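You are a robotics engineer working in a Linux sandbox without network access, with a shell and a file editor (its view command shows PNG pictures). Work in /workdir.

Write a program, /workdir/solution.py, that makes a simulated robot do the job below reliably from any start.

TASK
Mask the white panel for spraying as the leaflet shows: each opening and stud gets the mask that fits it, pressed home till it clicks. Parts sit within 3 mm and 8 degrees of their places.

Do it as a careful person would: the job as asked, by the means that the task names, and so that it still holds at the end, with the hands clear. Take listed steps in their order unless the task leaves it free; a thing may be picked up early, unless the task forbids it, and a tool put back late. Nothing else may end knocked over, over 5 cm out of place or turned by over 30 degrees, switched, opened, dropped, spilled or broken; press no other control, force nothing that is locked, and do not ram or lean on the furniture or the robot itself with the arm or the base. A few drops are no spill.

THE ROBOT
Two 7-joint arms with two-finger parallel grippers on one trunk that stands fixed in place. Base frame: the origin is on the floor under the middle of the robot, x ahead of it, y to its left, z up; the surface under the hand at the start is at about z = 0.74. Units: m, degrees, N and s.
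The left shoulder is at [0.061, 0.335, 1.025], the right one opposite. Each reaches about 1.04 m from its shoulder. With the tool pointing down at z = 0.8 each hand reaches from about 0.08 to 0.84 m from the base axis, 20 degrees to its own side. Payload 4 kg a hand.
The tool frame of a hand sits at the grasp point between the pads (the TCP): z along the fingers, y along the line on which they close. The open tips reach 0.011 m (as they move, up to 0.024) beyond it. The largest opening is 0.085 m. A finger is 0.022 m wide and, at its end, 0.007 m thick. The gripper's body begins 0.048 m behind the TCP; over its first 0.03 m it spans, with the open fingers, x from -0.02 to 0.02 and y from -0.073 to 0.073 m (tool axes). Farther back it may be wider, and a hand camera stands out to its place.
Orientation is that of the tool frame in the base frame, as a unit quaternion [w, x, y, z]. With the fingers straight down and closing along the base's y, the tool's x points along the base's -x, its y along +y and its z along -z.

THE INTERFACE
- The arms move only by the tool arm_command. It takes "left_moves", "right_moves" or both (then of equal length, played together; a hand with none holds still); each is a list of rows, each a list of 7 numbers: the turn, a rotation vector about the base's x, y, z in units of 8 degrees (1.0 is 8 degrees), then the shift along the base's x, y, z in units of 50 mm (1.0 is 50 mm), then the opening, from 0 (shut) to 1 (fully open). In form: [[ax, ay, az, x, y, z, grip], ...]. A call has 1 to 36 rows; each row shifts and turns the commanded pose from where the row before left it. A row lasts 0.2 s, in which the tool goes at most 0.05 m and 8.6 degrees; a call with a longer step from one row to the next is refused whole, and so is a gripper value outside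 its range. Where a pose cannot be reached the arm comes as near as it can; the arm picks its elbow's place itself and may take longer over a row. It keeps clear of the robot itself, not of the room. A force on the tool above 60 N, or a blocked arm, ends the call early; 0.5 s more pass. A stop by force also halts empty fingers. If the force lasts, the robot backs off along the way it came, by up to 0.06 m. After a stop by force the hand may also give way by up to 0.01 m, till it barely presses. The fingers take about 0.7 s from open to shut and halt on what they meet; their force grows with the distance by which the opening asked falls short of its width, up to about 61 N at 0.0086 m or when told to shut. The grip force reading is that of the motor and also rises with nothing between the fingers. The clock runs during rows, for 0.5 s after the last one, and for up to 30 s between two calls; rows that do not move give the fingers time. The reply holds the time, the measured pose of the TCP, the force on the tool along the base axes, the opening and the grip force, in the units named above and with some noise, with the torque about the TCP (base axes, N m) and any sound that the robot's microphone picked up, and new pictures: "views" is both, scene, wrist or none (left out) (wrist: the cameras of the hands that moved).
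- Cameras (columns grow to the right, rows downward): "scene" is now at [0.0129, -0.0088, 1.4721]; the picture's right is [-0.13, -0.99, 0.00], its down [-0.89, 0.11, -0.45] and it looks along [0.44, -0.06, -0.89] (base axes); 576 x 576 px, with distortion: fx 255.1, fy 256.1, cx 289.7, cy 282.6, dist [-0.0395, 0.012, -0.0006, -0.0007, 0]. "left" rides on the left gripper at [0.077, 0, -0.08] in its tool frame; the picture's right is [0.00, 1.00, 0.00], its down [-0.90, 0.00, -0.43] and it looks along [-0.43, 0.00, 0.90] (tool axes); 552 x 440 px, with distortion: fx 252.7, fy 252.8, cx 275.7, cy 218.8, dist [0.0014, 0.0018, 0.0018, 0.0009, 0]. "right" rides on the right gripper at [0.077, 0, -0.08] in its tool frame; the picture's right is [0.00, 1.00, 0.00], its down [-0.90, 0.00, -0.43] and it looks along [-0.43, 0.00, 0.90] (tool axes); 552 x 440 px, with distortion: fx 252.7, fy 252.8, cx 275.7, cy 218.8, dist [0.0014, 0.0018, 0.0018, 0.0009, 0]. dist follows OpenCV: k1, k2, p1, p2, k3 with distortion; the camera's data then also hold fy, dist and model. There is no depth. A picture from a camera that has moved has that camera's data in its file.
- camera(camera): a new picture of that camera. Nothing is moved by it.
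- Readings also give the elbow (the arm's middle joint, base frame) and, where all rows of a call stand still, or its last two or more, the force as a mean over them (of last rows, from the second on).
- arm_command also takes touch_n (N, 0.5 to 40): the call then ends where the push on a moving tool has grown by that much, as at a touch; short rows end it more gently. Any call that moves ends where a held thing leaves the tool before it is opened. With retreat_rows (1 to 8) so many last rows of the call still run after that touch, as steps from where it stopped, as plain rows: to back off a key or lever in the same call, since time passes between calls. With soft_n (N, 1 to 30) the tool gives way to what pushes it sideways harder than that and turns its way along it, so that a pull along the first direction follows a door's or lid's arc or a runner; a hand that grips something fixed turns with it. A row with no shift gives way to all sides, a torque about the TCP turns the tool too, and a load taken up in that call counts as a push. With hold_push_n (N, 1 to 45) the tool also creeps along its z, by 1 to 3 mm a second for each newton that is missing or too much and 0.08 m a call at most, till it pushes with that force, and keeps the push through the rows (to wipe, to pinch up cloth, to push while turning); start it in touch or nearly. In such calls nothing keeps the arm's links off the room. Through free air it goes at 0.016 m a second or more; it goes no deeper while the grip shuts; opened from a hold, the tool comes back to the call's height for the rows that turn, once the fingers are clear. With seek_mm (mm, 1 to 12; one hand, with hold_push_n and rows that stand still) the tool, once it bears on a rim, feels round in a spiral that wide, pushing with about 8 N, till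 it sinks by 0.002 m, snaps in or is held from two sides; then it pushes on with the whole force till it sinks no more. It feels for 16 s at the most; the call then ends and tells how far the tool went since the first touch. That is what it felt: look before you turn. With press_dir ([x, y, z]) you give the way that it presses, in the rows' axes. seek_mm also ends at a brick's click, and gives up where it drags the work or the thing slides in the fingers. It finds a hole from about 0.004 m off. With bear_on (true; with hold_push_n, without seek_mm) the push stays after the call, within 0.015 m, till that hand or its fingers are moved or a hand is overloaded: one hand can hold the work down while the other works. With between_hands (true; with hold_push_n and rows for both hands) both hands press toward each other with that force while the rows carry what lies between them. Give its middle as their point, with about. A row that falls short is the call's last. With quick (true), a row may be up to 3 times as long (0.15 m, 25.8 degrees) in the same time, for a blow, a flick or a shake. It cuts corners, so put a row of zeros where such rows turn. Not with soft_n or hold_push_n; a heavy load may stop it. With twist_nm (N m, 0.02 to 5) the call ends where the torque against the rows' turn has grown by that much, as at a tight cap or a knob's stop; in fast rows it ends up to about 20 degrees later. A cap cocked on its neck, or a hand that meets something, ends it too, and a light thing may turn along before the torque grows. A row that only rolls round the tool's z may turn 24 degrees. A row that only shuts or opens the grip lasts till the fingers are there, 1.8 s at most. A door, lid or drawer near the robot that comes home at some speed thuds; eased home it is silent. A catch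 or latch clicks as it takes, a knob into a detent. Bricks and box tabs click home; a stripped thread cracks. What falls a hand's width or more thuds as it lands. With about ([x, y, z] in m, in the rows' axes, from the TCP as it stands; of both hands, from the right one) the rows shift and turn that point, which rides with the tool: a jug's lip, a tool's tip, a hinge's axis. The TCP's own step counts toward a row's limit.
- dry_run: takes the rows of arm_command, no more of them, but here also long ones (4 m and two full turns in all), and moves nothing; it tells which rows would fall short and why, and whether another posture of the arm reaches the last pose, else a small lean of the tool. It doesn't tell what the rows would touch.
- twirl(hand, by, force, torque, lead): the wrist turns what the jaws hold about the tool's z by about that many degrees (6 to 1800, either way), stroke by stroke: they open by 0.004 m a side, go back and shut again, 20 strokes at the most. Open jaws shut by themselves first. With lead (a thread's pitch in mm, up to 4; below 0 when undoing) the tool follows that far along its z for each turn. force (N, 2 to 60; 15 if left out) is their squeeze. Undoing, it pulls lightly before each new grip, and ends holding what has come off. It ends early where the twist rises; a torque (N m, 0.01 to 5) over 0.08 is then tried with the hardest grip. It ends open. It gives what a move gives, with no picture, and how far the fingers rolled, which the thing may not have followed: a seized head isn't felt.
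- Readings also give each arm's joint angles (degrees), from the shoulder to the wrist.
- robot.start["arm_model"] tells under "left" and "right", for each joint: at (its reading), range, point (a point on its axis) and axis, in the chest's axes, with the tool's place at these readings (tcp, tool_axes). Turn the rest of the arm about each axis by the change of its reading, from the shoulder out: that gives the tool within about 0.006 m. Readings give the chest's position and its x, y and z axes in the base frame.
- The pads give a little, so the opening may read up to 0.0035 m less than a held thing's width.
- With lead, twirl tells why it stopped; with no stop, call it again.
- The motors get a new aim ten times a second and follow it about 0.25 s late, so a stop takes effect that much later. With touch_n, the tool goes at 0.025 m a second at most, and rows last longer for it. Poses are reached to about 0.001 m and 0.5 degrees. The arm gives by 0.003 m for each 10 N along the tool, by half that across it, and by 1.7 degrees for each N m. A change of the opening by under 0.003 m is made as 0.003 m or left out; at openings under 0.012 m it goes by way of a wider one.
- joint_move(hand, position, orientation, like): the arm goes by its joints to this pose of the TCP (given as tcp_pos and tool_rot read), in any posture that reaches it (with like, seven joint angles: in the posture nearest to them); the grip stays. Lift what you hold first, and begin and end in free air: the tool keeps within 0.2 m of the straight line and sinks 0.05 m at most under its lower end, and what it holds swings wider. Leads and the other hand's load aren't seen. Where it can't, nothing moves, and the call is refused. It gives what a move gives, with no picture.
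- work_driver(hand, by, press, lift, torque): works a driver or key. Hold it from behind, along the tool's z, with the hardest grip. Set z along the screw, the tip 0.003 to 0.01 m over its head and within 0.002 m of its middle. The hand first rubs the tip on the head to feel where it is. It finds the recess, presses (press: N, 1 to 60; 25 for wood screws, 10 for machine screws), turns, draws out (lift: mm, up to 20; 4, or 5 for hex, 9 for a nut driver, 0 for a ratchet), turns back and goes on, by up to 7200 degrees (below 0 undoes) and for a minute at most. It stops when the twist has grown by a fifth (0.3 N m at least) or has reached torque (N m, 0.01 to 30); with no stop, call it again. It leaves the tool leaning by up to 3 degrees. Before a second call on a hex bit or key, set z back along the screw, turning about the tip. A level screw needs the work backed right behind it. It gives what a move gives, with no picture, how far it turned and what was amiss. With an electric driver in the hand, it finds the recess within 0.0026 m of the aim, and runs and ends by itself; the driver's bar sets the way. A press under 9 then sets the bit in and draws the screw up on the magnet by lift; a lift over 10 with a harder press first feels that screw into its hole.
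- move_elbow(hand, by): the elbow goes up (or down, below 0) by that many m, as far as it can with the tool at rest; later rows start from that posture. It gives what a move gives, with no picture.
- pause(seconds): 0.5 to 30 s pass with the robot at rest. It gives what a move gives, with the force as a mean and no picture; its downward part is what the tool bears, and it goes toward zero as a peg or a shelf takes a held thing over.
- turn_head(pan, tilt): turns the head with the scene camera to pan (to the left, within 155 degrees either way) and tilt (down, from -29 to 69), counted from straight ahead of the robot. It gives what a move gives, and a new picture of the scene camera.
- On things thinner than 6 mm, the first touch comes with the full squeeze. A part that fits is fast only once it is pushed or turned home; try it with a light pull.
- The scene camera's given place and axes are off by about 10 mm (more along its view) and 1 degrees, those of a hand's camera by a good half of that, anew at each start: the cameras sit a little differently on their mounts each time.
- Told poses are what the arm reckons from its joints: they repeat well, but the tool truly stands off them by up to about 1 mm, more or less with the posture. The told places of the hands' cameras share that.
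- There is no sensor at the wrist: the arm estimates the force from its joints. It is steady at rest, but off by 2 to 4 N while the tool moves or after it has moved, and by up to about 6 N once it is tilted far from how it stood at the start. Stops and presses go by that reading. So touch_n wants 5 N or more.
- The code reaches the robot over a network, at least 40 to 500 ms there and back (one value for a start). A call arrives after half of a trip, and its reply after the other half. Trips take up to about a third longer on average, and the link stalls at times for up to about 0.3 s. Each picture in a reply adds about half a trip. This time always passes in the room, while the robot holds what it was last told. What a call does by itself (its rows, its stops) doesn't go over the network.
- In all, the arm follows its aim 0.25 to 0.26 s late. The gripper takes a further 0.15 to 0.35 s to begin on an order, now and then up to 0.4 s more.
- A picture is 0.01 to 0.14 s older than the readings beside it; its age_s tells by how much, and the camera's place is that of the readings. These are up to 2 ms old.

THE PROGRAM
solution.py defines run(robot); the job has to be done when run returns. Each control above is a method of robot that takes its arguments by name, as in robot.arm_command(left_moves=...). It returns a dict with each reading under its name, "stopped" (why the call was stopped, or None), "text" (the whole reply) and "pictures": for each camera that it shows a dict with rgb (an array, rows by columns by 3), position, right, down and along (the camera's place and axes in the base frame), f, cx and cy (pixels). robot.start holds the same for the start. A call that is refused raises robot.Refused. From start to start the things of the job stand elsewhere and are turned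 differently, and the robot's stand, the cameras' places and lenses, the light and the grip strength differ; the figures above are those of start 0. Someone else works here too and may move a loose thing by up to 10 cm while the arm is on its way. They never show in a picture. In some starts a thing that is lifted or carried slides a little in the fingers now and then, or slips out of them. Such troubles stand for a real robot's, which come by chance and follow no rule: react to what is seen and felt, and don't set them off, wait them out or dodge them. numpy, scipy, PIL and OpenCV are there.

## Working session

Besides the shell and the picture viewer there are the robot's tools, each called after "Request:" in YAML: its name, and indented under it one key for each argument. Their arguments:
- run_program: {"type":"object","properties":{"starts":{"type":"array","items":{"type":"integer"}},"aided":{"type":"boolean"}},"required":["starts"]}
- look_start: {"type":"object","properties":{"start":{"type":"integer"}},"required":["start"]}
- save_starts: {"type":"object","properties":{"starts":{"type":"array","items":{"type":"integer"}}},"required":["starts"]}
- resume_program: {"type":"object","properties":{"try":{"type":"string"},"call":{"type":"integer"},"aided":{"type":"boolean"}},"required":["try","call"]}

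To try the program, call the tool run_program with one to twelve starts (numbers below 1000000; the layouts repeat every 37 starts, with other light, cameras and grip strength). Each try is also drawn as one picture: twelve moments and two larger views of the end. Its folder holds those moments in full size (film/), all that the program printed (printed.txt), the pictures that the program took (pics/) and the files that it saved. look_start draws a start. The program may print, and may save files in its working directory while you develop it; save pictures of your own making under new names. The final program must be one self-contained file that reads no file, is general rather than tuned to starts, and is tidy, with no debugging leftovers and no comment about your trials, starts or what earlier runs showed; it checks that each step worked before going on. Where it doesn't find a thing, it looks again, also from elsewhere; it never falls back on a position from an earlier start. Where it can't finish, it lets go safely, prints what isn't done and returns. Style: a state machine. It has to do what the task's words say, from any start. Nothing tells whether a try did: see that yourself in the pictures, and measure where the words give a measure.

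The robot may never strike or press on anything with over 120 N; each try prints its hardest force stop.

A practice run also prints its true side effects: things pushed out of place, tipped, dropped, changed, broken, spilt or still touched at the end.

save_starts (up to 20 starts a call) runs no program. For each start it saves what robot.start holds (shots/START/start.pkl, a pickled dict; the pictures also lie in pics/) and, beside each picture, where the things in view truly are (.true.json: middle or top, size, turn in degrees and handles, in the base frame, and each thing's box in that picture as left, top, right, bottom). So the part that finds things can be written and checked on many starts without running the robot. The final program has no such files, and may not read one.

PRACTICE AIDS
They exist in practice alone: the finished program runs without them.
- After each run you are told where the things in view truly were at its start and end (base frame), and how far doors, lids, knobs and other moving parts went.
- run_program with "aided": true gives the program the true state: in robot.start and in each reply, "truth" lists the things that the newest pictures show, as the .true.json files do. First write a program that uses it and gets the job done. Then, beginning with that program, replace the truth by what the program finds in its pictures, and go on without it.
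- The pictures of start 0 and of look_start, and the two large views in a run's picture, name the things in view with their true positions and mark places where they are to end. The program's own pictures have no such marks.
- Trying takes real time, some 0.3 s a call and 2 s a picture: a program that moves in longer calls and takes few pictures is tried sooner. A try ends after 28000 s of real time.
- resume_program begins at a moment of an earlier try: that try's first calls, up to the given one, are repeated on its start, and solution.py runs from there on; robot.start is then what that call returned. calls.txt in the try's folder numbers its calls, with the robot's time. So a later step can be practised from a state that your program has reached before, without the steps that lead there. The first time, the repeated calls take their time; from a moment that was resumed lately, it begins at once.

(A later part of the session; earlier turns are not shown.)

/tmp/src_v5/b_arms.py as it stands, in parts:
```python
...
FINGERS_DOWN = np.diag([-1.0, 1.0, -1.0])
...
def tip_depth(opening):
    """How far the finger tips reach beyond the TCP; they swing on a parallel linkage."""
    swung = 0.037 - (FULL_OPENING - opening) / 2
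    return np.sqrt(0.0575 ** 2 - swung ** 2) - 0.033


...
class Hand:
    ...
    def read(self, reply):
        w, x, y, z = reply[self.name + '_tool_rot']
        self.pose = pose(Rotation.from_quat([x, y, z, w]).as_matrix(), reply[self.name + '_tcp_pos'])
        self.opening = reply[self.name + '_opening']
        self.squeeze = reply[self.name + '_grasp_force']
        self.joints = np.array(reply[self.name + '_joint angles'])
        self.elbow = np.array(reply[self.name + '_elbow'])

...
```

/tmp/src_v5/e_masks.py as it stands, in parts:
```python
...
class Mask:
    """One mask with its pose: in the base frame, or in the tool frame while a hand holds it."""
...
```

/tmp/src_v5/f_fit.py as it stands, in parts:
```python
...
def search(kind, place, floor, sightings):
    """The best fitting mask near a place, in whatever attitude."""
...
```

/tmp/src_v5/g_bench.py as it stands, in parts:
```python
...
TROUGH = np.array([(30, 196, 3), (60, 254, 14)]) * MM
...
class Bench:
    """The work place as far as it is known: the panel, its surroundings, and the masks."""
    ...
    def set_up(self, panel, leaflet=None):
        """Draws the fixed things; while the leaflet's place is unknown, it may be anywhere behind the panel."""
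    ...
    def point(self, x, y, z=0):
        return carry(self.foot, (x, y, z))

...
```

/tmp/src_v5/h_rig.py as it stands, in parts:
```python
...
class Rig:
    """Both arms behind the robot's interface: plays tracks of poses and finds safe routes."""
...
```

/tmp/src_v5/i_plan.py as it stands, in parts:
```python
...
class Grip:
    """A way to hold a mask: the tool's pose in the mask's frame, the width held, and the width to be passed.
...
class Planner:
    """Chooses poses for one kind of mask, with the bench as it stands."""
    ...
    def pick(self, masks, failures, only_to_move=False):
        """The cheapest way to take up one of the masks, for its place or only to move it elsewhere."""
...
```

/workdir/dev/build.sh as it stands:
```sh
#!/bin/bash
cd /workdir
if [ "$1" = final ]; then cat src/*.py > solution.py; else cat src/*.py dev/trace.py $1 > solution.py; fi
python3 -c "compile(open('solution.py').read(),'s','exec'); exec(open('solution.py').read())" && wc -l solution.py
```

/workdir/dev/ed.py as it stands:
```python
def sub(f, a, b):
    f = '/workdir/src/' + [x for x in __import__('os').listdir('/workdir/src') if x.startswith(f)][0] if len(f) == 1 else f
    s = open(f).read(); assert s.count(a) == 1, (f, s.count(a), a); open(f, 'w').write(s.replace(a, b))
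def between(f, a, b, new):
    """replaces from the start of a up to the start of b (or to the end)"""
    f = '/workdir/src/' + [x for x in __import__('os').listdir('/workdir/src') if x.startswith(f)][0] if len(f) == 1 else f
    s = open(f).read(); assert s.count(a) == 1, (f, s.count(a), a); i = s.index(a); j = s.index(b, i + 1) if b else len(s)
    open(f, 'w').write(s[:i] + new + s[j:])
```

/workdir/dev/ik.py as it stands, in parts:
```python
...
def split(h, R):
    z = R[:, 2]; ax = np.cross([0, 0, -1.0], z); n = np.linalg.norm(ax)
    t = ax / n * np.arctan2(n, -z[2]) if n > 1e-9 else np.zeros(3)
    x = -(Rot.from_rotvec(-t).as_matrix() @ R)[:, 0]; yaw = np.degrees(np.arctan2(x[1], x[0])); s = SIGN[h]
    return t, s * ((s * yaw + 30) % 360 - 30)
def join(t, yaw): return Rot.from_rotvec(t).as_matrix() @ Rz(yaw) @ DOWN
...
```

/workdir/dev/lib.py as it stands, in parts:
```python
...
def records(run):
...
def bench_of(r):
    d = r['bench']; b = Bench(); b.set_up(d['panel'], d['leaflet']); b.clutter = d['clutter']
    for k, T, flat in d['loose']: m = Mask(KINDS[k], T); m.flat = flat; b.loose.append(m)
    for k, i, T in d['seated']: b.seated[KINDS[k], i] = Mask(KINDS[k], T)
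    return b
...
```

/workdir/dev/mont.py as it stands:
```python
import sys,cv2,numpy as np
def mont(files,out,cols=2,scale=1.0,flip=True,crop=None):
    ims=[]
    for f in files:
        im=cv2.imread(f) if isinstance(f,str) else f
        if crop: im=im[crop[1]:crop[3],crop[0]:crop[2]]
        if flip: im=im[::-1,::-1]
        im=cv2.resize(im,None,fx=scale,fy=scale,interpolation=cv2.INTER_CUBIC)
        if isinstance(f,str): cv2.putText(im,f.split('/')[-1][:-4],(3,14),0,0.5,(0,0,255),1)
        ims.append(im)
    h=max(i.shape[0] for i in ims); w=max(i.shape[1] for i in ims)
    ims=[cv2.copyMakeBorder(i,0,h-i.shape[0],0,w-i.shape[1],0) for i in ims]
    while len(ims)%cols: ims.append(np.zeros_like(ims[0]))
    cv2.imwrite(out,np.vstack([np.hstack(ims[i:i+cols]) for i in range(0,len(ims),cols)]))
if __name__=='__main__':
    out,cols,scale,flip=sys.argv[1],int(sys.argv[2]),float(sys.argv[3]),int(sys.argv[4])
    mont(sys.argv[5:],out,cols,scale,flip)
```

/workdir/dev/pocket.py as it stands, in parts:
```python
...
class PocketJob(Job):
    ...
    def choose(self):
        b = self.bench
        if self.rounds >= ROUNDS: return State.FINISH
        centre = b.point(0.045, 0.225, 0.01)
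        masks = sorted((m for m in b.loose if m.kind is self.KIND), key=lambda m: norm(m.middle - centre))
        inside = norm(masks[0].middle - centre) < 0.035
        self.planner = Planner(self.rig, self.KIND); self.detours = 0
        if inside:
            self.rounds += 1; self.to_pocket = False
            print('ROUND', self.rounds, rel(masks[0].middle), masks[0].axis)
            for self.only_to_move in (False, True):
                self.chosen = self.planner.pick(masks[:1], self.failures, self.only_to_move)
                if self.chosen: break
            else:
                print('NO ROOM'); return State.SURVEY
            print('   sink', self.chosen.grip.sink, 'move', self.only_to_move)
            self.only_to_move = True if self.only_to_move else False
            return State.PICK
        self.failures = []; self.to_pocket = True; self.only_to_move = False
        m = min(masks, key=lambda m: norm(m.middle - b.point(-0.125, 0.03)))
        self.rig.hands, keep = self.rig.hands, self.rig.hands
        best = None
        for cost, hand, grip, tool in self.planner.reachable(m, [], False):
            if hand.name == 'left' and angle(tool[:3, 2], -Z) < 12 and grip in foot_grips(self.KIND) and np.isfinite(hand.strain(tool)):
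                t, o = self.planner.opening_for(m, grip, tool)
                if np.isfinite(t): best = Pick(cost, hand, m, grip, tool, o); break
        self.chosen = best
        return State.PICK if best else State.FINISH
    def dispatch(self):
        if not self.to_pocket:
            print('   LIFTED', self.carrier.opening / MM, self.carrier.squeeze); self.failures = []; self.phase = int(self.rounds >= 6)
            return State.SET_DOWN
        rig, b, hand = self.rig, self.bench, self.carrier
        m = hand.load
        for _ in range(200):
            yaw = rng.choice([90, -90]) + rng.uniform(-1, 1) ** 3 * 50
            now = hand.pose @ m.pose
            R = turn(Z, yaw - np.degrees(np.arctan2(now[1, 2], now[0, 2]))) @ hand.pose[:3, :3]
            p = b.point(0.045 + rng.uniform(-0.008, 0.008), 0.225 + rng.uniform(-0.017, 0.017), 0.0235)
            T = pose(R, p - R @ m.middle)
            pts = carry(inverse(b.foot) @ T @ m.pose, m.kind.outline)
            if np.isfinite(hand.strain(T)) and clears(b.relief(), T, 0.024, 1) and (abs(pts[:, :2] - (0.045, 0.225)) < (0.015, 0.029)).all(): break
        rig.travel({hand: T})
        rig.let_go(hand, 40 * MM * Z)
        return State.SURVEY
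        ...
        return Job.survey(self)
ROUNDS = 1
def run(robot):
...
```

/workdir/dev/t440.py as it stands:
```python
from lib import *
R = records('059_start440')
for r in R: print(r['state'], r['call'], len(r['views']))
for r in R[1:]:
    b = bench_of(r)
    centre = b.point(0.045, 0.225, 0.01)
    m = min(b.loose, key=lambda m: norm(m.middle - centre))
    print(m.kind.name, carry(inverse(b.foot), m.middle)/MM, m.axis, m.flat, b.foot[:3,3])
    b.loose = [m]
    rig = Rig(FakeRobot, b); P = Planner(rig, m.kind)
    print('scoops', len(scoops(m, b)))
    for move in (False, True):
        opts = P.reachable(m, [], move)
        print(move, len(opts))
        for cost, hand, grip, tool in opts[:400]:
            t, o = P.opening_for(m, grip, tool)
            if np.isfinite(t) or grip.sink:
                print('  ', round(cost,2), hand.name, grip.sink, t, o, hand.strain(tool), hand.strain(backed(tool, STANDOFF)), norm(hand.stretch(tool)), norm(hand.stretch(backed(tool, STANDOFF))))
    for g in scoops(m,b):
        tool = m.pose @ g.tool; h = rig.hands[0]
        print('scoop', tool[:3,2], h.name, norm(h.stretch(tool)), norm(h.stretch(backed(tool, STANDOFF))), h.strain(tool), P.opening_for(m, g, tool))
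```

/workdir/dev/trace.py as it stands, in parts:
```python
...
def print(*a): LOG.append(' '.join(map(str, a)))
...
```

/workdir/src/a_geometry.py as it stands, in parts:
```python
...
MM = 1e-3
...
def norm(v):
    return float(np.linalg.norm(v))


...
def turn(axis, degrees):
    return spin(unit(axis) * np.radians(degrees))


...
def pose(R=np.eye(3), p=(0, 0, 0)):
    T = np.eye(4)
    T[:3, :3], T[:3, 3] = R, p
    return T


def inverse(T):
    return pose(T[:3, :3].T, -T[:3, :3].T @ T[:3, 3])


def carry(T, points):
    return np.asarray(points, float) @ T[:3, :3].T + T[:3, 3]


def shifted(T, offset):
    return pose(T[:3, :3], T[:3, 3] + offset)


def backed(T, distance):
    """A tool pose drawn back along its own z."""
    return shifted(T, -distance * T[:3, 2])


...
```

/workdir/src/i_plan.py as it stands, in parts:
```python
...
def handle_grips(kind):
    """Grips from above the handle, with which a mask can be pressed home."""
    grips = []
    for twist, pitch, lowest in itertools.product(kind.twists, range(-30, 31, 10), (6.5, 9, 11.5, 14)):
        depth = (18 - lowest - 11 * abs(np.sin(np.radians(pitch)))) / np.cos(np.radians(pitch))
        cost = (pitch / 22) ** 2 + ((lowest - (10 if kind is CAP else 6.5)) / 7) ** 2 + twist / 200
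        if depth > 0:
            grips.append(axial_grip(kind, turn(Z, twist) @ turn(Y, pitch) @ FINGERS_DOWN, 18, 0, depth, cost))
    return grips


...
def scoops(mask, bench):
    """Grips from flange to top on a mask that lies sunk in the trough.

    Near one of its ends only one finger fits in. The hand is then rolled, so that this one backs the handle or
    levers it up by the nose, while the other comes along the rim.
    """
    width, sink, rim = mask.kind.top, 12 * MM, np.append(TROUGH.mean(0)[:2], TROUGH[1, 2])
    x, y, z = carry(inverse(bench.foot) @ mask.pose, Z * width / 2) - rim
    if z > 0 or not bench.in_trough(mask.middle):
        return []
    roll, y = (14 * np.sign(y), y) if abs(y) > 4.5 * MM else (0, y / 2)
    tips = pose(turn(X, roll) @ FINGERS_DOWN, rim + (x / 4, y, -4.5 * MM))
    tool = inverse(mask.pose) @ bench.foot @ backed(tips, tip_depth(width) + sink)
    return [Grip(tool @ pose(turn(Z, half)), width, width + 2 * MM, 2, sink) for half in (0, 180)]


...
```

```bash
cd /workdir && cp -r src /tmp/src_v5b && python - <<'EOF'
import sys; sys.path.insert(0,'dev')
from ed import *
sub('i', '''    Near one of its ends only one finger fits in. The hand is then rolled, so that this one backs the handle or
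    levers it up by the nose, while the other comes along the rim.
    """''', '''    Near one of its ends only one finger fits in. The hand is then rolled, so that this one backs the handle or
    levers it up by the nose, while the other comes along the rim. Pitching the hand adds to its reach.
    """''')
sub('i', '''    tips = pose(turn(X, roll) @ FINGERS_DOWN, rim + (x / 4, y, -4.5 * MM))
    tool = inverse(mask.pose) @ bench.foot @ backed(tips, tip_depth(width) + sink)
    return [Grip(tool @ pose(turn(Z, half)), width, width + 2 * MM, 2, sink) for half in (0, 180)]
''', '''    grips = []
    for pitch, half in itertools.product((0, 4, 8, 12), (0, 180)):
        tips = pose(turn(Y, -pitch) @ turn(X, roll) @ turn(Z, half) @ FINGERS_DOWN, rim + (x / 4, y, -4.5 * MM))
        tool = inverse(mask.pose) @ bench.foot @ backed(tips, tip_depth(width) + sink)
        grips.append(Grip(tool, width, width + 2 * MM, 2 + pitch / 5, sink))
    return grips
''')
EOF
cd dev && python t440.py | head -14; cd .. ; python - <<'EOF'
import glob,json,re
import numpy as np
xs={}
for f in glob.glob('/workdir/runs/*/log.txt'):
    s=int(f.split('start')[1].split('/')[0])
    m=re.search(r'panel \[\s*([\d.\-]+)\s+([\d.\-]+)',open(f).read())
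    if m: xs[s%37]=(float(m.group(1)),float(m.group(2)))
print(sorted(xs.items(), key=lambda kv:-kv[1][0]))
EOF
```

```text
locate 0 12
survey 20 12
survey 39 12
small plug [ 47.7376 220.1212   9.8417] [-0.2492 -0.9681 -0.0276] True [0.7255 0.     0.7396]
scoops 8
False 0
True 6
   2.94 left 0.012 0 0.034 inf inf 0.715197682208828 0.7227575042077183
   2.94 left 0.012 0 0.034 0.7732560736275993 inf 0.715197682208828 0.7227575042077183
   3.76 left 0.012 0 0.034 inf inf 0.691837116357138 0.6952178505669397
   3.76 left 0.012 0 0.034 0.0 0.10726168556465887 0.691837116357138 0.6952178505669397
   4.61 left 0.012 inf None inf inf 0.668453695034386 0.6674861013763602
   4.61 left 0.012 inf None 0.0 0.0 0.668453695034386 0.6674861013763602
scoop [-0.0009 -0.2419 -0.9703] left 0.715197682208828 0.7227575042077183 inf (0, np.float64(0.034))
[(16, (725.8, 0.4)), (33, (725.2, -0.7)), (4, (725.1, -49.8)), (15, (675.4, -99.4)), (23, (625.7, -0.1)), (8, (625.7, -0.2)), (12, (625.2, 100.3)), (0, (625.1, -99.4)), (7, (625.0, -0.4)), (14, (624.9, -99.4)), (11, (624.7, -0.3)), (20, (624.7, -49.6)), (18, (624.6, -0.2)), (1, (624.4, 0.8)), (25, (576.2, 49.6)), (9, (575.8, -49.7)), (5, (575.5, -0.0)), (21, (575.5, 0.3)), (17, (575.4, 99.3)), (19, (575.3, -50.1)), (6, (575.2, -0.6)), (13, (575.2, -49.0)), (22, (575.2, -50.1)), (10, (574.9, -100.2)), (2, (574.7, -99.6)), (24, (574.7, 50.6)), (3, (574.6, 49.7))]
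```

```bash
cd /workdir && python - <<'EOF'
import sys; sys.path.insert(0,'dev')
from ed import *
sub('i', '''    width, sink, rim = mask.kind.top, 12 * MM, np.append(TROUGH.mean(0)[:2], TROUGH[1, 2])
''', '''    width, rim = mask.kind.top, np.append(TROUGH.mean(0)[:2], TROUGH[1, 2])
''')
sub('i', '''    for pitch, half in itertools.product((0, 4, 8, 12), (0, 180)):
        tips = pose(turn(Y, -pitch) @ turn(X, roll) @ turn(Z, half) @ FINGERS_DOWN, rim + (x / 4, y, -4.5 * MM))
''', '''    for pitch, half in itertools.product((0, 4, 8, 12), (0, 180)):
        tips = pose(turn(Y, -pitch) @ turn(X, roll) @ turn(Z, half) @ FINGERS_DOWN, rim + (x / 4, y, -4.5 * MM))
        sink = (12 + pitch / 4) * MM
''')
EOF
cat > dev/t440b.py <<'EOF'
from lib import *
R = records('059_start440')
r = R[1]
b0 = bench_of(r)
centre = b0.point(0.045, 0.225, 0.01)
m0 = min(b0.loose, key=lambda m: norm(m.middle - centre))
rel0 = inverse(b0.foot) @ m0.pose
mid0 = carry(inverse(b0.foot), m0.middle)
for px, py in ((0.725, 0), (0.725, -0.05), (0.725, -0.1), (0.725, 0.1), (0.675, -0.1), (0.575, 0.1), (0.575, -0.1)):
    b = Bench(); panel = b0.panel.copy(); panel[:2, 3] = px, py
    b.set_up(panel, shifted(b0.leaflets[-1], panel[:3, 3] - b0.panel[:3, 3]))
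    out = []
    for dy in (-0.015, -0.007, 0, 0.007, 0.015):
        for yaw in (0, 25, 180, 205):
            T = pose(p=(0.045, 0.225 + dy, mid0[2])) @ pose(turn(Z, yaw)) @ pose(p=-mid0) @ rel0
            m = Mask(m0.kind, b.foot @ T); m.flat = True; b.loose = [m]
            P = Planner(Rig(FakeRobot, b), m.kind)
            p = P.pick([m], [], True)
            out.append('--' if p is None else 'P' if not p.grip.sink else '%d' % round((p.grip.sink / MM - 12) * 4))
    print(px, py, ' '.join(out))
EOF
cd dev && python t440b.py
```

```text
0.725 0 4 4 4 4 4 4 4 4 4 4 4 4 4 4 8 8 8 8 8 8
0.725 -0.05 4 4 4 4 4 4 8 8 8 8 8 8 8 8 12 12 12 12 8 8
0.725 -0.1 4 8 4 4 4 4 8 8 8 8 8 8 8 8 12 12 12 12 12 12
0.725 0.1 4 4 4 4 4 4 4 4 4 4 4 4 4 4 4 4 4 4 4 4
0.675 -0.1 0 0 0 0 0 0 0 0 0 0 0 0 0 0 4 4 4 4 4 4
0.575 0.1 0 0 0 0 0 0 0 0 0 0 0 0 0 0 0 0 0 0 0 0
0.575 -0.1 0 0 0 0 0 0 0 0 0 0 0 0 0 0 0 0 0 0 0 0
```

```bash
cd /workdir && sed -i 's/^ROUNDS = 1/ROUNDS = 5/; s/R = turn(Z, yaw - np.degrees(np.arctan2(now\[1, 2\], now\[0, 2\]))) @ hand.pose\[:3, :3\]/R = turn(Y, -rng.uniform(0, 12)) @ turn(Z, yaw - np.degrees(np.arctan2(now[1, 2], now[0, 2]))) @ hand.pose[:3, :3]/' dev/pocket.py && sed -i 's/angle(tool\[:3, 2\], -Z) < 12 and/angle(tool[:3, 2], -Z) < 14 and/' dev/pocket.py && dev/build.sh dev/pocket.py
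```

```text
2403 solution.py
```

Request:
run_program:
  starts: [440,423,411]

```text
start 440: the program ran to its end; ended at 271 s after 141 calls; force stops 0; side effects: none; picture: runs/060_start440/film.png
truly, at the start (base frame, m): window mask middle [0.566, 0.349, 0.755], turned -2.0 degrees; slot mask middle [0.595, 0.116, 0.748], turned -99.0 degrees; slot mask middle [0.757, 0.302, 0.748], turned -156.0 degrees; large masking plug middle [0.61, 0.044, 0.757], turned 177.0 degrees; medium masking plug middle [0.823, 0.122, 0.749], turned 27.0 degrees; medium masking plug middle [0.706, -0.321, 0.749], turned 29.0 degrees; masking cap middle [0.563, 0.014, 0.746], turned -49.0 degrees; masking cap middle [0.602, -0.106, 0.746], turned 31.0 degrees; masking cap middle [0.565, -0.243, 0.746], turned -145.0 degrees; small masking plug middle [0.773, 0.22, 0.75], turned -104.0 degrees; small masking plug middle [0.544, 0.1, 0.747], turned -4.0 degrees; small masking plug middle [0.577, -0.066, 0.747], turned 19.0 degrees; small masking plug middle [0.567, 0.167, 0.747], turned 58.0 degrees; sample cover middle [0.635, 0.46, 0.755], turned 0.0 degrees; brown mailer right inner wall middle [0.515, 0.543, 0.741], turned to 0.0 degrees (shut 90.0, open 0.0); brown mailer right wall top middle [0.515, 0.575, 0.741], turned to 0.0 degrees (shut 90.0, open 0.0)
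truly, at the end (base frame, m): window mask middle [0.566, 0.349, 0.755], turned -2.0 degrees; slot mask middle [0.595, 0.116, 0.748], turned -99.0 degrees; slot mask middle [0.757, 0.302, 0.748], turned -156.0 degrees; large masking plug middle [0.61, 0.044, 0.757], turned 177.0 degrees; medium masking plug middle [0.823, 0.122, 0.749], turned 27.0 degrees; medium masking plug middle [0.706, -0.321, 0.749], turned 29.0 degrees; masking cap middle [0.563, 0.014, 0.746], turned -49.0 degrees; masking cap middle [0.602, -0.106, 0.746], turned 31.0 degrees; masking cap middle [0.565, -0.243, 0.746], turned -145.0 degrees; small masking plug middle [0.775, 0.209, 0.754], turned 149.0 degrees; small masking plug middle [0.544, 0.1, 0.747], turned -4.0 degrees; small masking plug middle [0.577, -0.066, 0.747], turned 19.0 degrees; small masking plug middle [0.567, 0.167, 0.747], turned 58.0 degrees; brown mailer right inner wall middle [0.515, 0.543, 0.741], turned to 0.0 degrees (shut 90.0, open 0.0); brown mailer right wall top middle [0.515, 0.575, 0.741], turned to 0.0 degrees (shut 90.0, open 0.0); brown mailer right front ear middle [0.428, 0.614, 0.741], turned to -0.0 degrees (shut 90.0, open 0.0)
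truly, parts that move: brown mailer right inner wall turns from 90 (shut) to 0 (open) degrees: 0 at the start, 0 to 0 on the way, 0 at the end; brown mailer right wall top turns from 90 (shut) to 0 (open) degrees: 0 at the start, 0 to 0 on the way, 0 at the end; brown mailer right front ear turns from 90 (shut) to 0 (open) degrees: -0 at the start, -0 to -0 on the way, -0 at the end

start 423: the program ran to its end; ended at 421 s after 221 calls; force stops 0; side effects: none; picture: runs/060_start423/film.png
truly, at the start (base frame, m): window mask middle [0.556, 0.14, 0.755], turned 0.0 degrees; slot mask middle [0.555, 0.049, 0.748], turned -83.0 degrees; slot mask middle [0.644, 0.144, 0.748], turned 117.0 degrees; large masking plug middle [0.63, -0.117, 0.757], turned -125.0 degrees; medium masking plug middle [0.572, -0.328, 0.749], turned 171.0 degrees; medium masking plug middle [0.566, -0.123, 0.749], turned -19.0 degrees; masking cap middle [0.582, -0.025, 0.746], turned 134.0 degrees; masking cap middle [0.551, -0.176, 0.746], turned -119.0 degrees; masking cap middle [0.73, -0.2, 0.76], turned 10.0 degrees; small masking plug middle [0.614, 0.084, 0.747], turned 41.0 degrees; small masking plug middle [0.687, 0.159, 0.747], turned -14.0 degrees; small masking plug middle [0.845, 0.306, 0.747], turned 155.0 degrees; small masking plug middle [0.54, -0.01, 0.747], turned -127.0 degrees; retaining ring middle [0.64, -0.41, 0.748], turned 90.0 degrees; sample cover middle [0.635, 0.46, 0.755], turned 0.0 degrees; air cap middle [0.64, -0.49, 0.758], turned -90.0 degrees
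truly, at the end (base frame, m): window mask middle [0.556, 0.14, 0.755], turned 0.0 degrees; slot mask middle [0.555, 0.049, 0.748], turned -83.0 degrees; slot mask middle [0.644, 0.144, 0.748], turned 117.0 degrees; large masking plug middle [0.63, -0.117, 0.757], turned -125.0 degrees; medium masking plug middle [0.572, -0.328, 0.749], turned 171.0 degrees; medium masking plug middle [0.566, -0.123, 0.749], turned -19.0 degrees; masking cap middle [0.582, -0.025, 0.746], turned 134.0 degrees; masking cap middle [0.551, -0.176, 0.746], turned -119.0 degrees; masking cap middle [0.73, -0.2, 0.76], turned 10.0 degrees; small masking plug middle [0.773, 0.238, 0.753], turned 105.0 degrees; small masking plug middle [0.687, 0.159, 0.747], turned -14.0 degrees; small masking plug middle [0.845, 0.306, 0.747], turned 155.0 degrees; small masking plug middle [0.54, -0.01, 0.747], turned -127.0 degrees; brown mailer right inner wall middle [0.515, 0.543, 0.741], turned to 0.0 degrees (shut 90.0, open 0.0); brown mailer right wall top middle [0.515, 0.575, 0.741], turned to 0.0 degrees (shut 90.0, open 0.0); brown mailer right front ear middle [0.428, 0.614, 0.741], turned to -0.0 degrees (shut 90.0, open 0.0)
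truly, parts that move: brown mailer right inner wall turns from 90 (shut) to 0 (open) degrees: 0 at the start, 0 to 0 on the way, 0 at the end; brown mailer right wall top turns from 90 (shut) to 0 (open) degrees: 0 at the start, 0 to 0 on the way, 0 at the end; brown mailer right front ear turns from 90 (shut) to 0 (open) degrees: -0 at the start, -0 to -0 on the way, -0 at the end

start 411: the program ran to its end; ended at 417 s after 197 calls; force stops 0; side effects: none; picture: runs/060_start411/film.png
truly, at the start (base frame, m): window mask middle [0.555, 0.178, 0.755], turned -90.0 degrees; slot mask middle [0.631, -0.026, 0.748], turned -125.0 degrees; slot mask middle [0.732, 0.264, 0.748], turned -24.0 degrees; large masking plug middle [0.735, -0.373, 0.757], turned -75.0 degrees; medium masking plug middle [0.638, -0.355, 0.749], turned -117.0 degrees; medium masking plug middle [0.615, -0.137, 0.749], turned 176.0 degrees; masking cap middle [0.546, -0.328, 0.746], turned 157.0 degrees; masking cap middle [0.82, -0.301, 0.746], turned 84.0 degrees; masking cap middle [0.627, -0.077, 0.746], turned -105.0 degrees; small masking plug middle [0.53, 0.025, 0.747], turned 82.0 degrees; small masking plug middle [0.573, 0.095, 0.747], turned -103.0 degrees; small masking plug middle [0.573, -0.078, 0.747], turned -116.0 degrees; small masking plug middle [0.581, 0.049, 0.747], turned -12.0 degrees; retaining ring middle [0.64, -0.46, 0.748], turned 90.0 degrees; air cap middle [0.64, -0.54, 0.758], turned -90.0 degrees; clogged nozzle middle [0.75, -0.487, 0.762], turned 90.0 degrees
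truly, at the end (base frame, m): window mask middle [0.555, 0.178, 0.755], turned -90.0 degrees; slot mask middle [0.631, -0.026, 0.748], turned -125.0 degrees; slot mask middle [0.732, 0.264, 0.748], turned -24.0 degrees; large masking plug middle [0.735, -0.373, 0.757], turned -75.0 degrees; medium masking plug middle [0.638, -0.355, 0.749], turned -117.0 degrees; medium masking plug middle [0.615, -0.137, 0.749], turned 176.0 degrees; masking cap middle [0.546, -0.328, 0.746], turned 157.0 degrees; masking cap middle [0.82, -0.301, 0.746], turned 84.0 degrees; masking cap middle [0.627, -0.077, 0.746], turned -105.0 degrees; small masking plug middle [0.53, 0.025, 0.747], turned 82.0 degrees; small masking plug middle [0.573, 0.095, 0.747], turned -103.0 degrees; small masking plug middle [0.57, -0.043, 0.747], turned -87.0 degrees; small masking plug middle [0.581, 0.049, 0.747], turned -12.0 degrees; brown mailer right inner wall middle [0.515, 0.494, 0.741], turned to 0.0 degrees (shut 90.0, open 0.0); brown mailer right front ear middle [0.428, 0.564, 0.741], turned to -0.0 degrees (shut 90.0, open 0.0); brown mailer right wall top middle [0.515, 0.525, 0.741], turned to 0.0 degrees (shut 90.0, open 0.0)
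truly, parts that move: brown mailer right inner wall turns from 90 (shut) to 0 (open) degrees: 0 at the start, 0 to 0 on the way, 0 at the end; brown mailer right front ear turns from 90 (shut) to 0 (open) degrees: -0 at the start, -0 to -0 on the way, -0 at the end; brown mailer right wall top turns from 90 (shut) to 0 (open) degrees: 0 at the start, 0 to 0 on the way, 0 at the end
```

```bash
cd /workdir && for s in 440 423 411; do echo == $s; grep -v "found\|reg \|SURVEY" runs/060_start$s/log.txt | cut -c1-170; done
```

```text
== 440
[0 0s] LOCATE 
ROUND 1 [ 48 220  10] [-0.2 -1.  -0. ]
   sink 0.013000000000000001 move True
[20 27s] PICK red [ 48 220  10] tilt 92 left cost 3.9 lean 15 pitch 104 w 24 gap 4.0 MOVE 
    fit 0.92 d [-0.1  0.1 -0. ] 0.4deg 
pick: the fingers missed the small plug
[28 54s] RECOVER 
ROUND 2 [ 48 214  10] [-0.4 -0.9 -0. ]
   sink 0.013000000000000001 move True
[49 84s] PICK red [ 48 214  10] tilt 92 left cost 5.9 lean 15 pitch 102 w 24 gap 4.0 MOVE 
    fit 0.88 d [-0.1 -0.1 -0. ] 0.6deg 
pick: the fingers missed the small plug
[57 110s] RECOVER 
ROUND 3 [ 48 213  15] [-0.8 -0.5 -0. ]
   sink 0.0 move True
[78 141s] PICK red [ 48 213  15] tilt 92 left cost 6.2 lean 12 pitch 92 w 33 gap 4.0 MOVE 
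    fit 0.84 d [-1.  -0.1 -5.6] 6.4deg 
ROUND 4 [ 47 213  10] [-0.8 -0.6 -0. ]
   sink 0.013000000000000001 move True
[80 155s] PICK red [ 47 213  10] tilt 92 left cost 7.9 lean 15 pitch 97 w 24 gap 4.0 MOVE 
    fit 0.88 d [-0.2 -1.2 -0. ] 6.3deg 
pick: the fingers missed the small plug
[88 170s] RECOVER 
ROUND 5 [ 49 209  14] [-0.9 -0.4 -0.3]
   sink 0.0 move True
[109 201s] PICK red [ 49 209  14] tilt 107 left cost 5.3 lean 12 pitch 95 w 13 gap 4.0 MOVE 
    fit 0.86 d [-1.2 -0.5  0.8] 2.9deg 
pick: the fingers missed the small plug
[117 225s] RECOVER 
[140 258s] FINISH 
not done: 1 x window mask
not done: 2 x slot mask
not done: 1 x large plug
not done: 2 x medium plug
not done: 3 x cap
not done: 4 x small plug
== 423
[0 0s] LOCATE 
[19 23s] PICK red [-111   84    7] tilt 92 left cost 0.2 lean 2 pitch 90 w 14 gap 4.0 
    fit 0.91 d [ 0.2  0.2 -0. ] 0.4deg 
ROUND 1 [ 53 208  14] [ 0.   0.9 -0.3]
   sink 0.013000000000000001 move True
[49 78s] PICK red [ 53 208  14] tilt 108 left cost 3.9 lean 15 pitch 94 w 24 gap 4.0 MOVE 
    fit 0.90 d [0.7 0.1 0.1] 0.5deg 
   LIFTED 24.400000000000002 15.7
[57 105s] SET_DOWN left open 24.4 pitch 94
[61 114s] PICK red [-120   21    7] tilt 92 left cost 0.2 lean 2 pitch 90 w 14 gap 4.0 
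    fit 0.92 d [-0.6 -1.3 -0. ] 0.1deg 
ROUND 2 [ 38 205  15] [ 0.1  0.9 -0.4]
   sink 0.013000000000000001 move True
[91 160s] PICK red [ 38 205  15] tilt 111 left cost 3.8 lean 15 pitch 97 w 24 gap 4.0 MOVE 
    fit 0.78 d [1.4 0.2 0.1] 3.1deg 
   LIFTED 25.6 24.0
[99 186s] SET_DOWN left open 25.6 pitch 96
[103 195s] PICK red [-120   19    7] tilt 92 left cost 0.2 lean 2 pitch 90 w 14 gap 4.0 
    fit 0.91 d [ 3.  -4.6  0. ] 1.7deg 
ROUND 3 [ 47 244  14] [-0.8 -0.6 -0.3]
   sink 0.014 move True
[133 247s] PICK red [ 47 244  14] tilt 105 left cost 4.6 lean 16 pitch 91 w 24 gap 4.0 MOVE 
    fit 0.81 d [ 0.8 -0.7  0. ] 1.0deg 
pick: the small plug slipped as it was lifted
[142 275s] RECOVER left open 22.0 pitch 90
ROUND 4 [ 48 245  15] [-1.  -0.3 -0. ]
   sink 0.0 move True
[163 304s] PICK red [ 48 245  15] tilt 92 left cost 7.0 lean 12 pitch 93 w 33 gap 4.0 MOVE 
    fit 0.84 d [ 0.2 -0.4  0. ] 3.8deg 
pick: the fingers missed the small plug
[169 326s] RECOVER 
ROUND 5 [ 47 241  15] [-0.9 -0.4 -0. ]
   sink 0.0 move True
[190 353s] PICK red [ 47 241  15] tilt 92 left cost 7.7 lean 36 pitch 75 w 26 gap 4.0 MOVE 
    fit 0.91 d [-0.1  0.   0. ] 1.6deg 
pick: the fingers missed the small plug
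[198 377s] RECOVER 
[220 408s] FINISH 
not done: 1 x window mask
not done: 2 x slot mask
not done: 1 x large plug
not done: 2 x medium plug
not done: 3 x cap
not done: 4 x small plug
== 411
[0 0s] LOCATE 
[20 29s] PICK red [-152  -28    7] tilt 92 left cost 0.6 lean 2 pitch 90 w 14 gap 4.0 
    fit 0.90 d [-0.2  0.1  0. ] 0.1deg 
ROUND 1 [ 46 226  10] [ 0.  1. -0.]
   sink 0.015 move True
[50 94s] PICK red [ 46 226  10] tilt 92 left cost 5.5 lean 18 pitch 106 w 24 gap 4.0 MOVE 
    fit 0.91 d [ 0.4  0.1 -0. ] 0.0deg 
   LIFTED 25.1 9.1
[57 117s] SET_DOWN left open 25.1 pitch 106
[61 128s] PICK red [-160   10    7] tilt 92 left cost 0.2 lean 2 pitch 90 w 14 gap 4.0 
    fit 0.90 d [ 0.8  0.1 -0. ] 3.6deg 
ROUND 2 [ 46 235  10] [-0.1 -1.  -0. ]
   sink 0.015 move True
[91 182s] PICK red [ 46 235  10] tilt 92 left cost 5.5 lean 18 pitch 77 w 24 gap 4.0 MOVE 
    fit 0.90 d [ 0.5  0.2 -0. ] 0.2deg 
   LIFTED 24.400000000000002 9.8
[99 207s] SET_DOWN left open 24.4 pitch 76
[103 218s] PICK red [-160   10    7] tilt 92 left cost 0.2 lean 2 pitch 90 w 14 gap 4.0 
    fit 0.91 d [ 1.  -2.2 -0. ] 3.1deg 
ROUND 3 [ 49 241  15] [-0. -1. -0.]
   sink 0.0 move True
[134 277s] PICK red [ 49 241  15] tilt 92 left cost 6.0 lean 12 pitch 93 w 33 gap 4.0 MOVE 
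    fit 0.86 d [ 1.  -0.3  0. ] 5.3deg 
pick: the fingers missed the small plug
[142 304s] RECOVER 
ROUND 4 [ 53 233  10] [-0. -1. -0.]
NO ROOM
ROUND 5 [ 53 233  10] [ 0. -1. -0.]
   sink 0.014 move True
[184 378s] PICK red [ 53 233  10] tilt 92 left cost 4.0 lean 8 pitch 92 w 24 gap 4.0 MOVE 
    fit 0.86 d [ 0.  -0.1 -0. ] 2.5deg 
   LIFTED 26.1 12.3
[192 403s] SET_DOWN left open 26.1 pitch 91
[196 413s] FINISH 
not done: 1 x window mask
not done: 2 x slot mask
not done: 1 x large plug
not done: 2 x medium plug
not done: 3 x cap
not done: 4 x small plug
```

```bash
cd /workdir && sed -n 1,140p src/e_masks.py; sed -n 20,32p runs/060_start440/calls.txt | cut -c1-400
```

```text
# ---------------------------------------------------------------- the masks

class Kind:
    """A sort of mask, made of convex pieces that are given as sections (z, radius) or (z, half x, half y) in mm.

    Its z axis runs from the nose to the handle, with z = 0 where it comes to rest on the panel.
    """

    def __init__(self, name, colour, pieces, places, oval=(1, 1)):
        self.name, self.colour, self.shape = name, colour, pieces
        self.round, self.dark = len(pieces[0][0]) == 2, colour == 'black'
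        self.sections = [np.array([(s[0], s[1], s[-1]) for s in piece]) * MM for piece in pieces]
        self.foot, self.top = self.sections[0][0, 0], self.sections[-1][-1, 0]
        self.middle = Z * (self.foot + self.top) / 2
        self.stands_firmly = self.sections[0][0, 1:].min() > 9 * MM
        self.places = [pose(turn(Z, 90), (x * MM, y * MM, 0)) for x, y in places]
        a = np.linspace(0, 2 * np.pi, 24, endpoint=False)
        circle = np.column_stack([np.cos(a), np.sin(a)])
        square = circle / abs(circle).max(1, keepdims=True)
        self.pieces = [self.rings(piece, (circle if self.round else square[3::6]) * oval) for piece in self.sections]
        levels = np.vstack([np.linspace(a, b, 2 + int((b[0] - a[0]) / (3 * MM)))
                            for piece in self.sections for a, b in zip(piece, piece[1:])])
        self.outline = self.rings(levels, circle[::2] if self.round else square)
        self.radius = float(np.linalg.norm(self.outline - self.middle, axis=1).max())
        self.facets = ConvexHull(self.outline - self.middle).equations
        self.boxes = np.array([(piece.min(0), piece.max(0)) for piece in self.pieces])
        self.twists = (0,) if self.round else (0, 90)
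        self.rolls = [pose(turn(Z, roll)) for roll in range(0, 360, 15 if self.round else 180)]

    @staticmethod
    def rings(sections, shape):
        return np.vstack([np.column_stack([shape * (hx, hy), np.full(len(shape), z)]) for z, hx, hy in sections])

    def laid_flat(self, R):
        """The orientation in which the mask comes to lie when it is let go at R on level ground."""
        for _ in range(2):
            under = self.facets[np.argmax(self.facets[:, :3] @ -R[2] / -self.facets[:, 3]), :3]
            R = swing(R @ under, -Z) @ R
        return R

    def squared(self, T, across):
        """The same pose; a round mask is rolled until its y axis is as near as can be to a direction."""
        x = np.cross(across, T[:3, 2])
        return pose(axes(T[:3, 2], x), T[:3, 3]) if self.round and norm(x) > 0.05 else T


def plug(nose, flange, handle):
    return (((-9, nose - 1.7), (-4.6, nose - 0.3), (0, nose)), ((0, flange), (3, flange)),
            ((3, handle), (21, handle)), ((21, handle + 0.5), (24, handle + 0.5)))


def cover(x, y, handle):
    return (((-7.3, x - 1.9, y - 1.5), (-3.7, x - 0.2, y - 0.2), (0, x, y)),
            ((0, x + 3.5, y + 3.5), (2.5, x + 3.5, y + 3.5)), ((2.5, handle, 5.6), (22.7, handle, 5.6)))


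STUDS = ((-8, -38), (-46, -24), (-46, -58))
KINDS = (Kind('window mask', 'black', cover(28, 14, 15.3), [(36, 30)]),
         Kind('slot mask', 'purple', cover(12, 4.4, 11), [(0, 82), (0, -82)]),
         Kind('large plug', 'green', plug(12, 15.5, 8.2), [(36, -44)]),
         Kind('medium plug', 'blue', plug(7.1, 10.6, 6.2), [(-30, 12), (-36, 52)]),
         Kind('cap', 'yellow', (((0, 6.45), (20.3, 6.45), (23.7, 4.7)),), STUDS),
         Kind('small plug', 'red', plug(3.7, 7.2, 6.1), [(48, 94), (48, -94), (-48, 94), (-48, -94)]))
WINDOW, CAP = KINDS[0], KINDS[4]
STUD = Kind('stud', 'yellow', (((0, 3), (13.5, 3)),), STUDS)


def carrying_grip(kind):
    """The opening to ask for; a cap is hollow rubber and gets half the squeeze."""
    return 6 * MM if kind is CAP else 0.0


def as_held(load, opening):
    """The shape between the fingers: a mask is squashed along the closing line, and a cap turns oval."""
    kind, flat, bulge = load.kind, opening / (opening + 1.1 * MM) if load.kind.round else 0.945, 1
    if kind is CAP:
        flat = min(1, (opening + 0.3 * MM) / (2 * CAP.sections[0][0, 1]))
        bulge = 1.6 - 0.6 * flat
    return Kind(kind.name, kind.colour, kind.shape, (), (flat, bulge) if abs(load.pose[1, 0]) > 0.7 else (bulge, flat))


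class Mask:
    """One mask with its pose: in the base frame, or in the tool frame while a hand holds it."""

    def __init__(self, kind, T, score=1.0):
        self.kind, self.pose, self.score = kind, T, score
        self.flat, self.hollow = False, 0.0

    @property
    def middle(self):
        return carry(self.pose, self.kind.middle)

    @property
    def axis(self):
        return self.pose[:3, 2]

    def turn_over(self):
        self.pose = self.pose @ pose(turn(Y, 180), 2 * self.kind.middle)
        self.hollow = -self.hollow
20 27.2 s camera
21 42.4 s arm_command
22 42.7 s camera
23 44.6 s arm_command
24 46.0 s arm_command
25 47.4 s arm_command
26 50.1 s arm_command
27 51.7 s arm_command
28 53.8 s arm_command
29 54.9 s arm_command
30 56.5 s arm_command
31 62.1 s arm_command
32 62.3 s camera
```

```bash
cd /workdir && cat src/h_rig.py
```

```text
# ---------------------------------------------------------------- commanding the arms

RELEASE = 8 * MM
FEELING_PUSH, PUSHES, DABS = 8, (22, 34, 45), 12


class Setback(Exception):
    """A step didn't work; the job goes on by recovering from it."""


class Rig:
    """Both arms behind the robot's interface: plays tracks of poses and finds safe routes."""

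    def __init__(self, robot, bench):
        self.robot, self.bench = robot, bench
        self.hands = (Hand('left', robot.start), Hand('right', robot.start))
        self.clicked, self.stopped = False, None

    def other(self, hand):
        return self.hands[hand is self.hands[0]]

    def look(self, hand):
        return View(self.robot.camera(camera=hand.name)['pictures'][hand.name], hand, self.hands)

    def play(self, tracks, **options):
        """Moves hands along their tracks and lets them come to rest."""
        rows = {hand: self.rows(hand, track) for hand, track in tracks.items()}
        length = max(map(len, rows.values())) + 2
        for first in range(0, length, 36):
            moves = {hand.name + '_moves': [(own[i] if i < len(own) else [0.0] * 6) + [hand.grip / FULL_OPENING]
                                            for i in range(first, min(first + 36, length))]
                     for hand, own in rows.items()}
            self.read(self.robot.arm_command(**moves, **options))
            if self.stopped or any(hand.stuck for hand in self.hands):
                return

    def read(self, reply):
        for hand in self.hands:
            hand.read(reply)
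            hand.stuck = hand.name + ' hand out of reach' in reply['text']
        sounds = ' '.join(text for text in reply['text'].splitlines() if text.startswith('heard'))
        self.clicked |= 'snap' in sounds or 'click' in sounds
        self.stopped = reply['stopped']

    @staticmethod
    def rows(hand, track):
        steps = [hand.pose]
        for T in track:
            steps += line(steps[-1], T, 0.049)
        return [(np.degrees(rotvec(B[:3, :3] @ A[:3, :3].T)) / 8).tolist() + ((B - A)[:3, 3] / 0.05).tolist()
                for A, B in zip(steps, steps[1:])]

    def set_grip(self, hand, opening):
        hand.grip = float(min(opening, FULL_OPENING))
        self.play({hand: []})

    def glide(self, hand, goal, stride=0.02, **options):
        """Goes straight to the goal; False if the move was stopped."""
        self.play({hand: line(hand.pose, goal, stride)}, **options)
        return not self.stopped

    def settle(self, hand, goal):
        """Goes straight to the goal and takes out what the arm falls short by."""
        for _ in range(3):
            if not self.glide(hand, goal):
                raise Setback(self.stopped)
            distance, degrees = gap(hand.pose, goal)
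            if distance < 0.35 * MM and degrees < 0.5:
                break

    def feel_in(self, hand, goal):
        """Slides the open fingers round something; backs out again if they meet anything on the way."""
        self.settle(hand, backed(goal, 35 * MM))
        if not self.glide(hand, goal, 5 * MM, touch_n=7):
            if gap(hand.pose, goal)[0] > 2.5 * MM:
                self.glide(hand, backed(hand.pose, 40 * MM))
                raise Setback('the fingers met something on their way in')
            self.glide(hand, backed(hand.pose, 4 * MM))

    def let_go(self, hand, way_out):
        self.set_grip(hand, hand.opening + RELEASE + MM)
        hand.load = None
        self.glide(hand, shifted(hand.pose, way_out))

    def push(self, hand, force, way=-Z, **options):
        self.play({hand: [hand.pose] * 7}, hold_push_n=force, press_dir=way.tolist(), **options)

    def dab_round(self, hand, home, rim):
        """Tries the likeliest spots round a tool pose, away from those that missed, till the tool sinks below rim."""
        def bell(centre, width):
            return np.exp(-((spots - centre)[:, :2] ** 2).sum(1) / (2 * width ** 2))

        spots = level_grid(*[np.linspace(-3, 3, 25) * MM] * 2, 0).reshape(-1, 3)
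        odds, aim = bell(0, 1.5 * MM), 0
        for _ in range(DABS):
            miss = (hand.pose - home)[:3, 3]
            if miss[2] <= rim or self.clicked:
                return
            odds *= (1 - 0.8 * bell(miss, 0.8 * MM)) * (1 - 0.5 * bell(aim, 0.6 * MM))
            aim = spots[odds.argmax()]
            self.glide(hand, shifted(hand.pose, 3 * MM * Z))
            self.settle(hand, shifted(home, aim + Z * (rim + 6 * MM)))
            self.push(hand, FEELING_PUSH)

    def press_down(self, hand, home, rim, dab=False):
        """Presses towards a tool pose, ever harder until a click, then eases off.

        While the tool is more than rim above that pose, it only feels round for the way in: by sliding, or by dabs.
        Returns whether it clicked, and whether it found the way in.
        """
        def entered():
            offset = (hand.pose - home)[:3, 3]
            return offset[2] <= rim and norm(offset[:2]) < 6 * MM

        def under_way():
            return not self.clicked and entered() and hand.pose[2, 3] > home[2, 3] - 6 * MM

        # An arm that bears down gives way outwards, so it is sent a little inwards.
        way = unit(0.2 * unit((hand.shoulder - home[:3, 3]) * (1, 1, 0)) - Z)
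        self.clicked = False
        self.push(hand, FEELING_PUSH)
        if dab:
            self.dab_round(hand, home, rim)
        elif not self.clicked and not entered():
            self.push(hand, FEELING_PUSH, seek_mm=4)
        if under_way() and hand.grip > 0:
            self.set_grip(hand, 0)
        for force in PUSHES:
            if under_way():
                self.push(hand, force, way)
        if under_way():
            self.glide(hand, shifted(hand.pose, 2.5 * MM * way))
        outcome = self.clicked, self.clicked or entered()
        self.push(hand, 3, way)
        return outcome

    @staticmethod
    def apart(hand, A, other, B):
        """The room between two hands with their tools at A and B."""
        if other.load is not None:
            hand, A, other, B = other, B, hand, A
        return box_distance(carry(inverse(B) @ A, hand.skin()), hand_boxes(max(other.grip, other.opening)))

    def part(self):
        """Gently draws one hand away if the two have come too near each other to find a route."""
        def room(hand, T):
            return min(10 * MM, self.apart(hand, T, self.other(hand), self.other(hand).pose))

        if any(room(hand, hand.pose) < 4 * MM for hand in self.hands):
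            moves = [(hand, shifted(hand.pose, 0.04 * way))
                     for hand in self.hands for way in (-hand.pose[:3, 2], Z, hand.side * Y)]
            self.glide(*max(moves, key=lambda move: room(*move)), touch_n=10)

    def routes(self, hand, goal):
        """Tracks to the goal, the most direct first; near the bench they only go straight up and down."""
        skin = hand.skin()
        start, end = (shifted(T, Z * max(0, -self.bench.headroom(carry(T, skin)))) for T in (hand.pose, goal))
        rise = line(hand.pose, start, 0.025) if start[2, 3] > hand.pose[2, 3] else []
        descent = line(end, goal, 0.025) if end[2, 3] > goal[2, 3] else []
        lifts = (0, 0.025, 0.05, 0.09, 0.15, 0.22)
        for aside, lifts in ((0, (None,) + lifts), (0.14 * hand.side * Y, lifts), (-0.12 * X, lifts), (0, lifts[4:])):
            for lift in lifts:
                height = max(start[2, 3], end[2, 3]) + (lift or 0)
                a, b = (T if lift is None else shifted(T, Z * (height - T[2, 3])) for T in (start, end))
                track = self.track_through(hand, [start, a, shifted(a, aside), shifted(b, aside), b, end])
                halves = [(A + B) / 2 for A, B in zip([start] + track, track)]
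                if track and all(self.bench.headroom(carry(T, skin)) > -3 * MM for T in track + halves):
                    yield rise + track + descent
                    break

    @staticmethod
    def track_through(hand, stops):
        """A track through six stops that turns the way round which the wrist can follow; empty if there is none."""
        for winding in (0, 1, -1):
            track = [hand.pulled_in(T) for i, (A, B) in enumerate(zip(stops, stops[1:]))
                     if i == 2 or not np.allclose(A, B) for T in blend(A, B, winding * (i == 2))]
            rolls = np.array([hand.joints] + [hand.posture(T) for T in track])[:, [4, 6]].sum(1)
            if abs(rolls[0] + ((np.diff(rolls) + 180) % 360 - 180).sum() - rolls[-1]) < 90:
                least = np.minimum(hand.leeway(stops[0]) - 2, (0,) * 7 + (9,))
                return track if all((hand.leeway(T) > least).all() for T in track) else []
        return []

    def clear_together(self, tracks):
        """Whether the hands keep apart when these tracks are played at once."""
        a, b = self.hands
        tracks = [[hand.pose] + tracks.get(hand, []) for hand in self.hands]
        least = min(0.035, *(0.8 * self.apart(a, tracks[0][i], b, tracks[1][i]) for i in (0, -1)))
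        for i in range(max(map(len, tracks))):
            A, B = (track[min(i, len(track) - 1)] for track in tracks)
            if self.apart(a, A, b, B) <= least:
                return False
        return True

    def timed(self, goals):
        """Tracks to the goals, played at once or one after the other, on which the hands keep apart."""
        for count in (1, 4):
            choices = [list(itertools.islice(self.routes(hand, goal), count)) for hand, goal in goals.items()]
            for choice in itertools.product(*choices):
                tracks = dict(zip(goals, choice))
                timings = [{**tracks, second: [second.pose] * int(share * len(tracks[first])) + tracks[second]}
                           for share in (0.5, 1) for first, second in itertools.permutations(tracks, 2)]
                for timing in filter(self.clear_together, [tracks] + timings):
                    return timing
        return None

    def travel(self, goals):
        """Takes hands to their goals; if there is no direct way, then by way of their parks."""
        for detour in [{}] + [{hand: hand.park} for hand in sorted(goals, key=lambda hand: hand.load is not None)]:
            for hand in goals:
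                self.lift_elbow(hand)
                if hand.contorted() or hand in detour and not any(self.routes(hand, hand.park)):
                    self.straighten(hand)
            aside = detour and self.timed(detour)
            if aside:
                self.play(aside)
            tracks = None if aside and self.stopped else self.timed(goals)
            if tracks:
                self.play(tracks)
            if (aside or tracks) and self.stopped:
                raise Setback(self.stopped)
            misses = np.array([gap(hand.pose, goal) for hand, goal in goals.items()])
            if tracks and (misses < (0.012, 6)).all():
                return
        raise Setback('no clear way for the arms')

    def lift_elbow(self, hand):
        if hand.shoulder[2] + hand.links(hand.pose)[0][2] - hand.elbow[2] > 0.04:
            self.read(self.robot.move_elbow(hand=hand.name, by=0.4))

    def straighten(self, hand):
        """Takes a hand up into free air and gives its arm the usual posture back."""
        self.glide(hand, shifted(hand.pose, (-0.05, 0, max(0.02, 0.96 - hand.pose[2, 3]))), 0.04)
        self.glide(hand, shifted(hand.pose, (0.24, 0.09 * hand.side, 0.27) - hand.stretch(hand.pose)), 0.04)
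        self.lift_elbow(hand)
        roll, _, twist = hand.joints[4:]
        self.play({hand: hand.bending((roll, 35, twist))})
        self.play({hand: hand.bending((0, 50, np.clip(roll + twist, -120, 120)))})
        x, y, z, w = Rotation.from_matrix(hand.park[:3, :3]).as_quat().tolist()
        with suppress(self.robot.Refused):
            self.read(self.robot.joint_move(hand=hand.name, position=hand.park[:3, 3].tolist(),
                                            orientation=[w, x, y, z], like=hand.posture(hand.park).tolist()))
```

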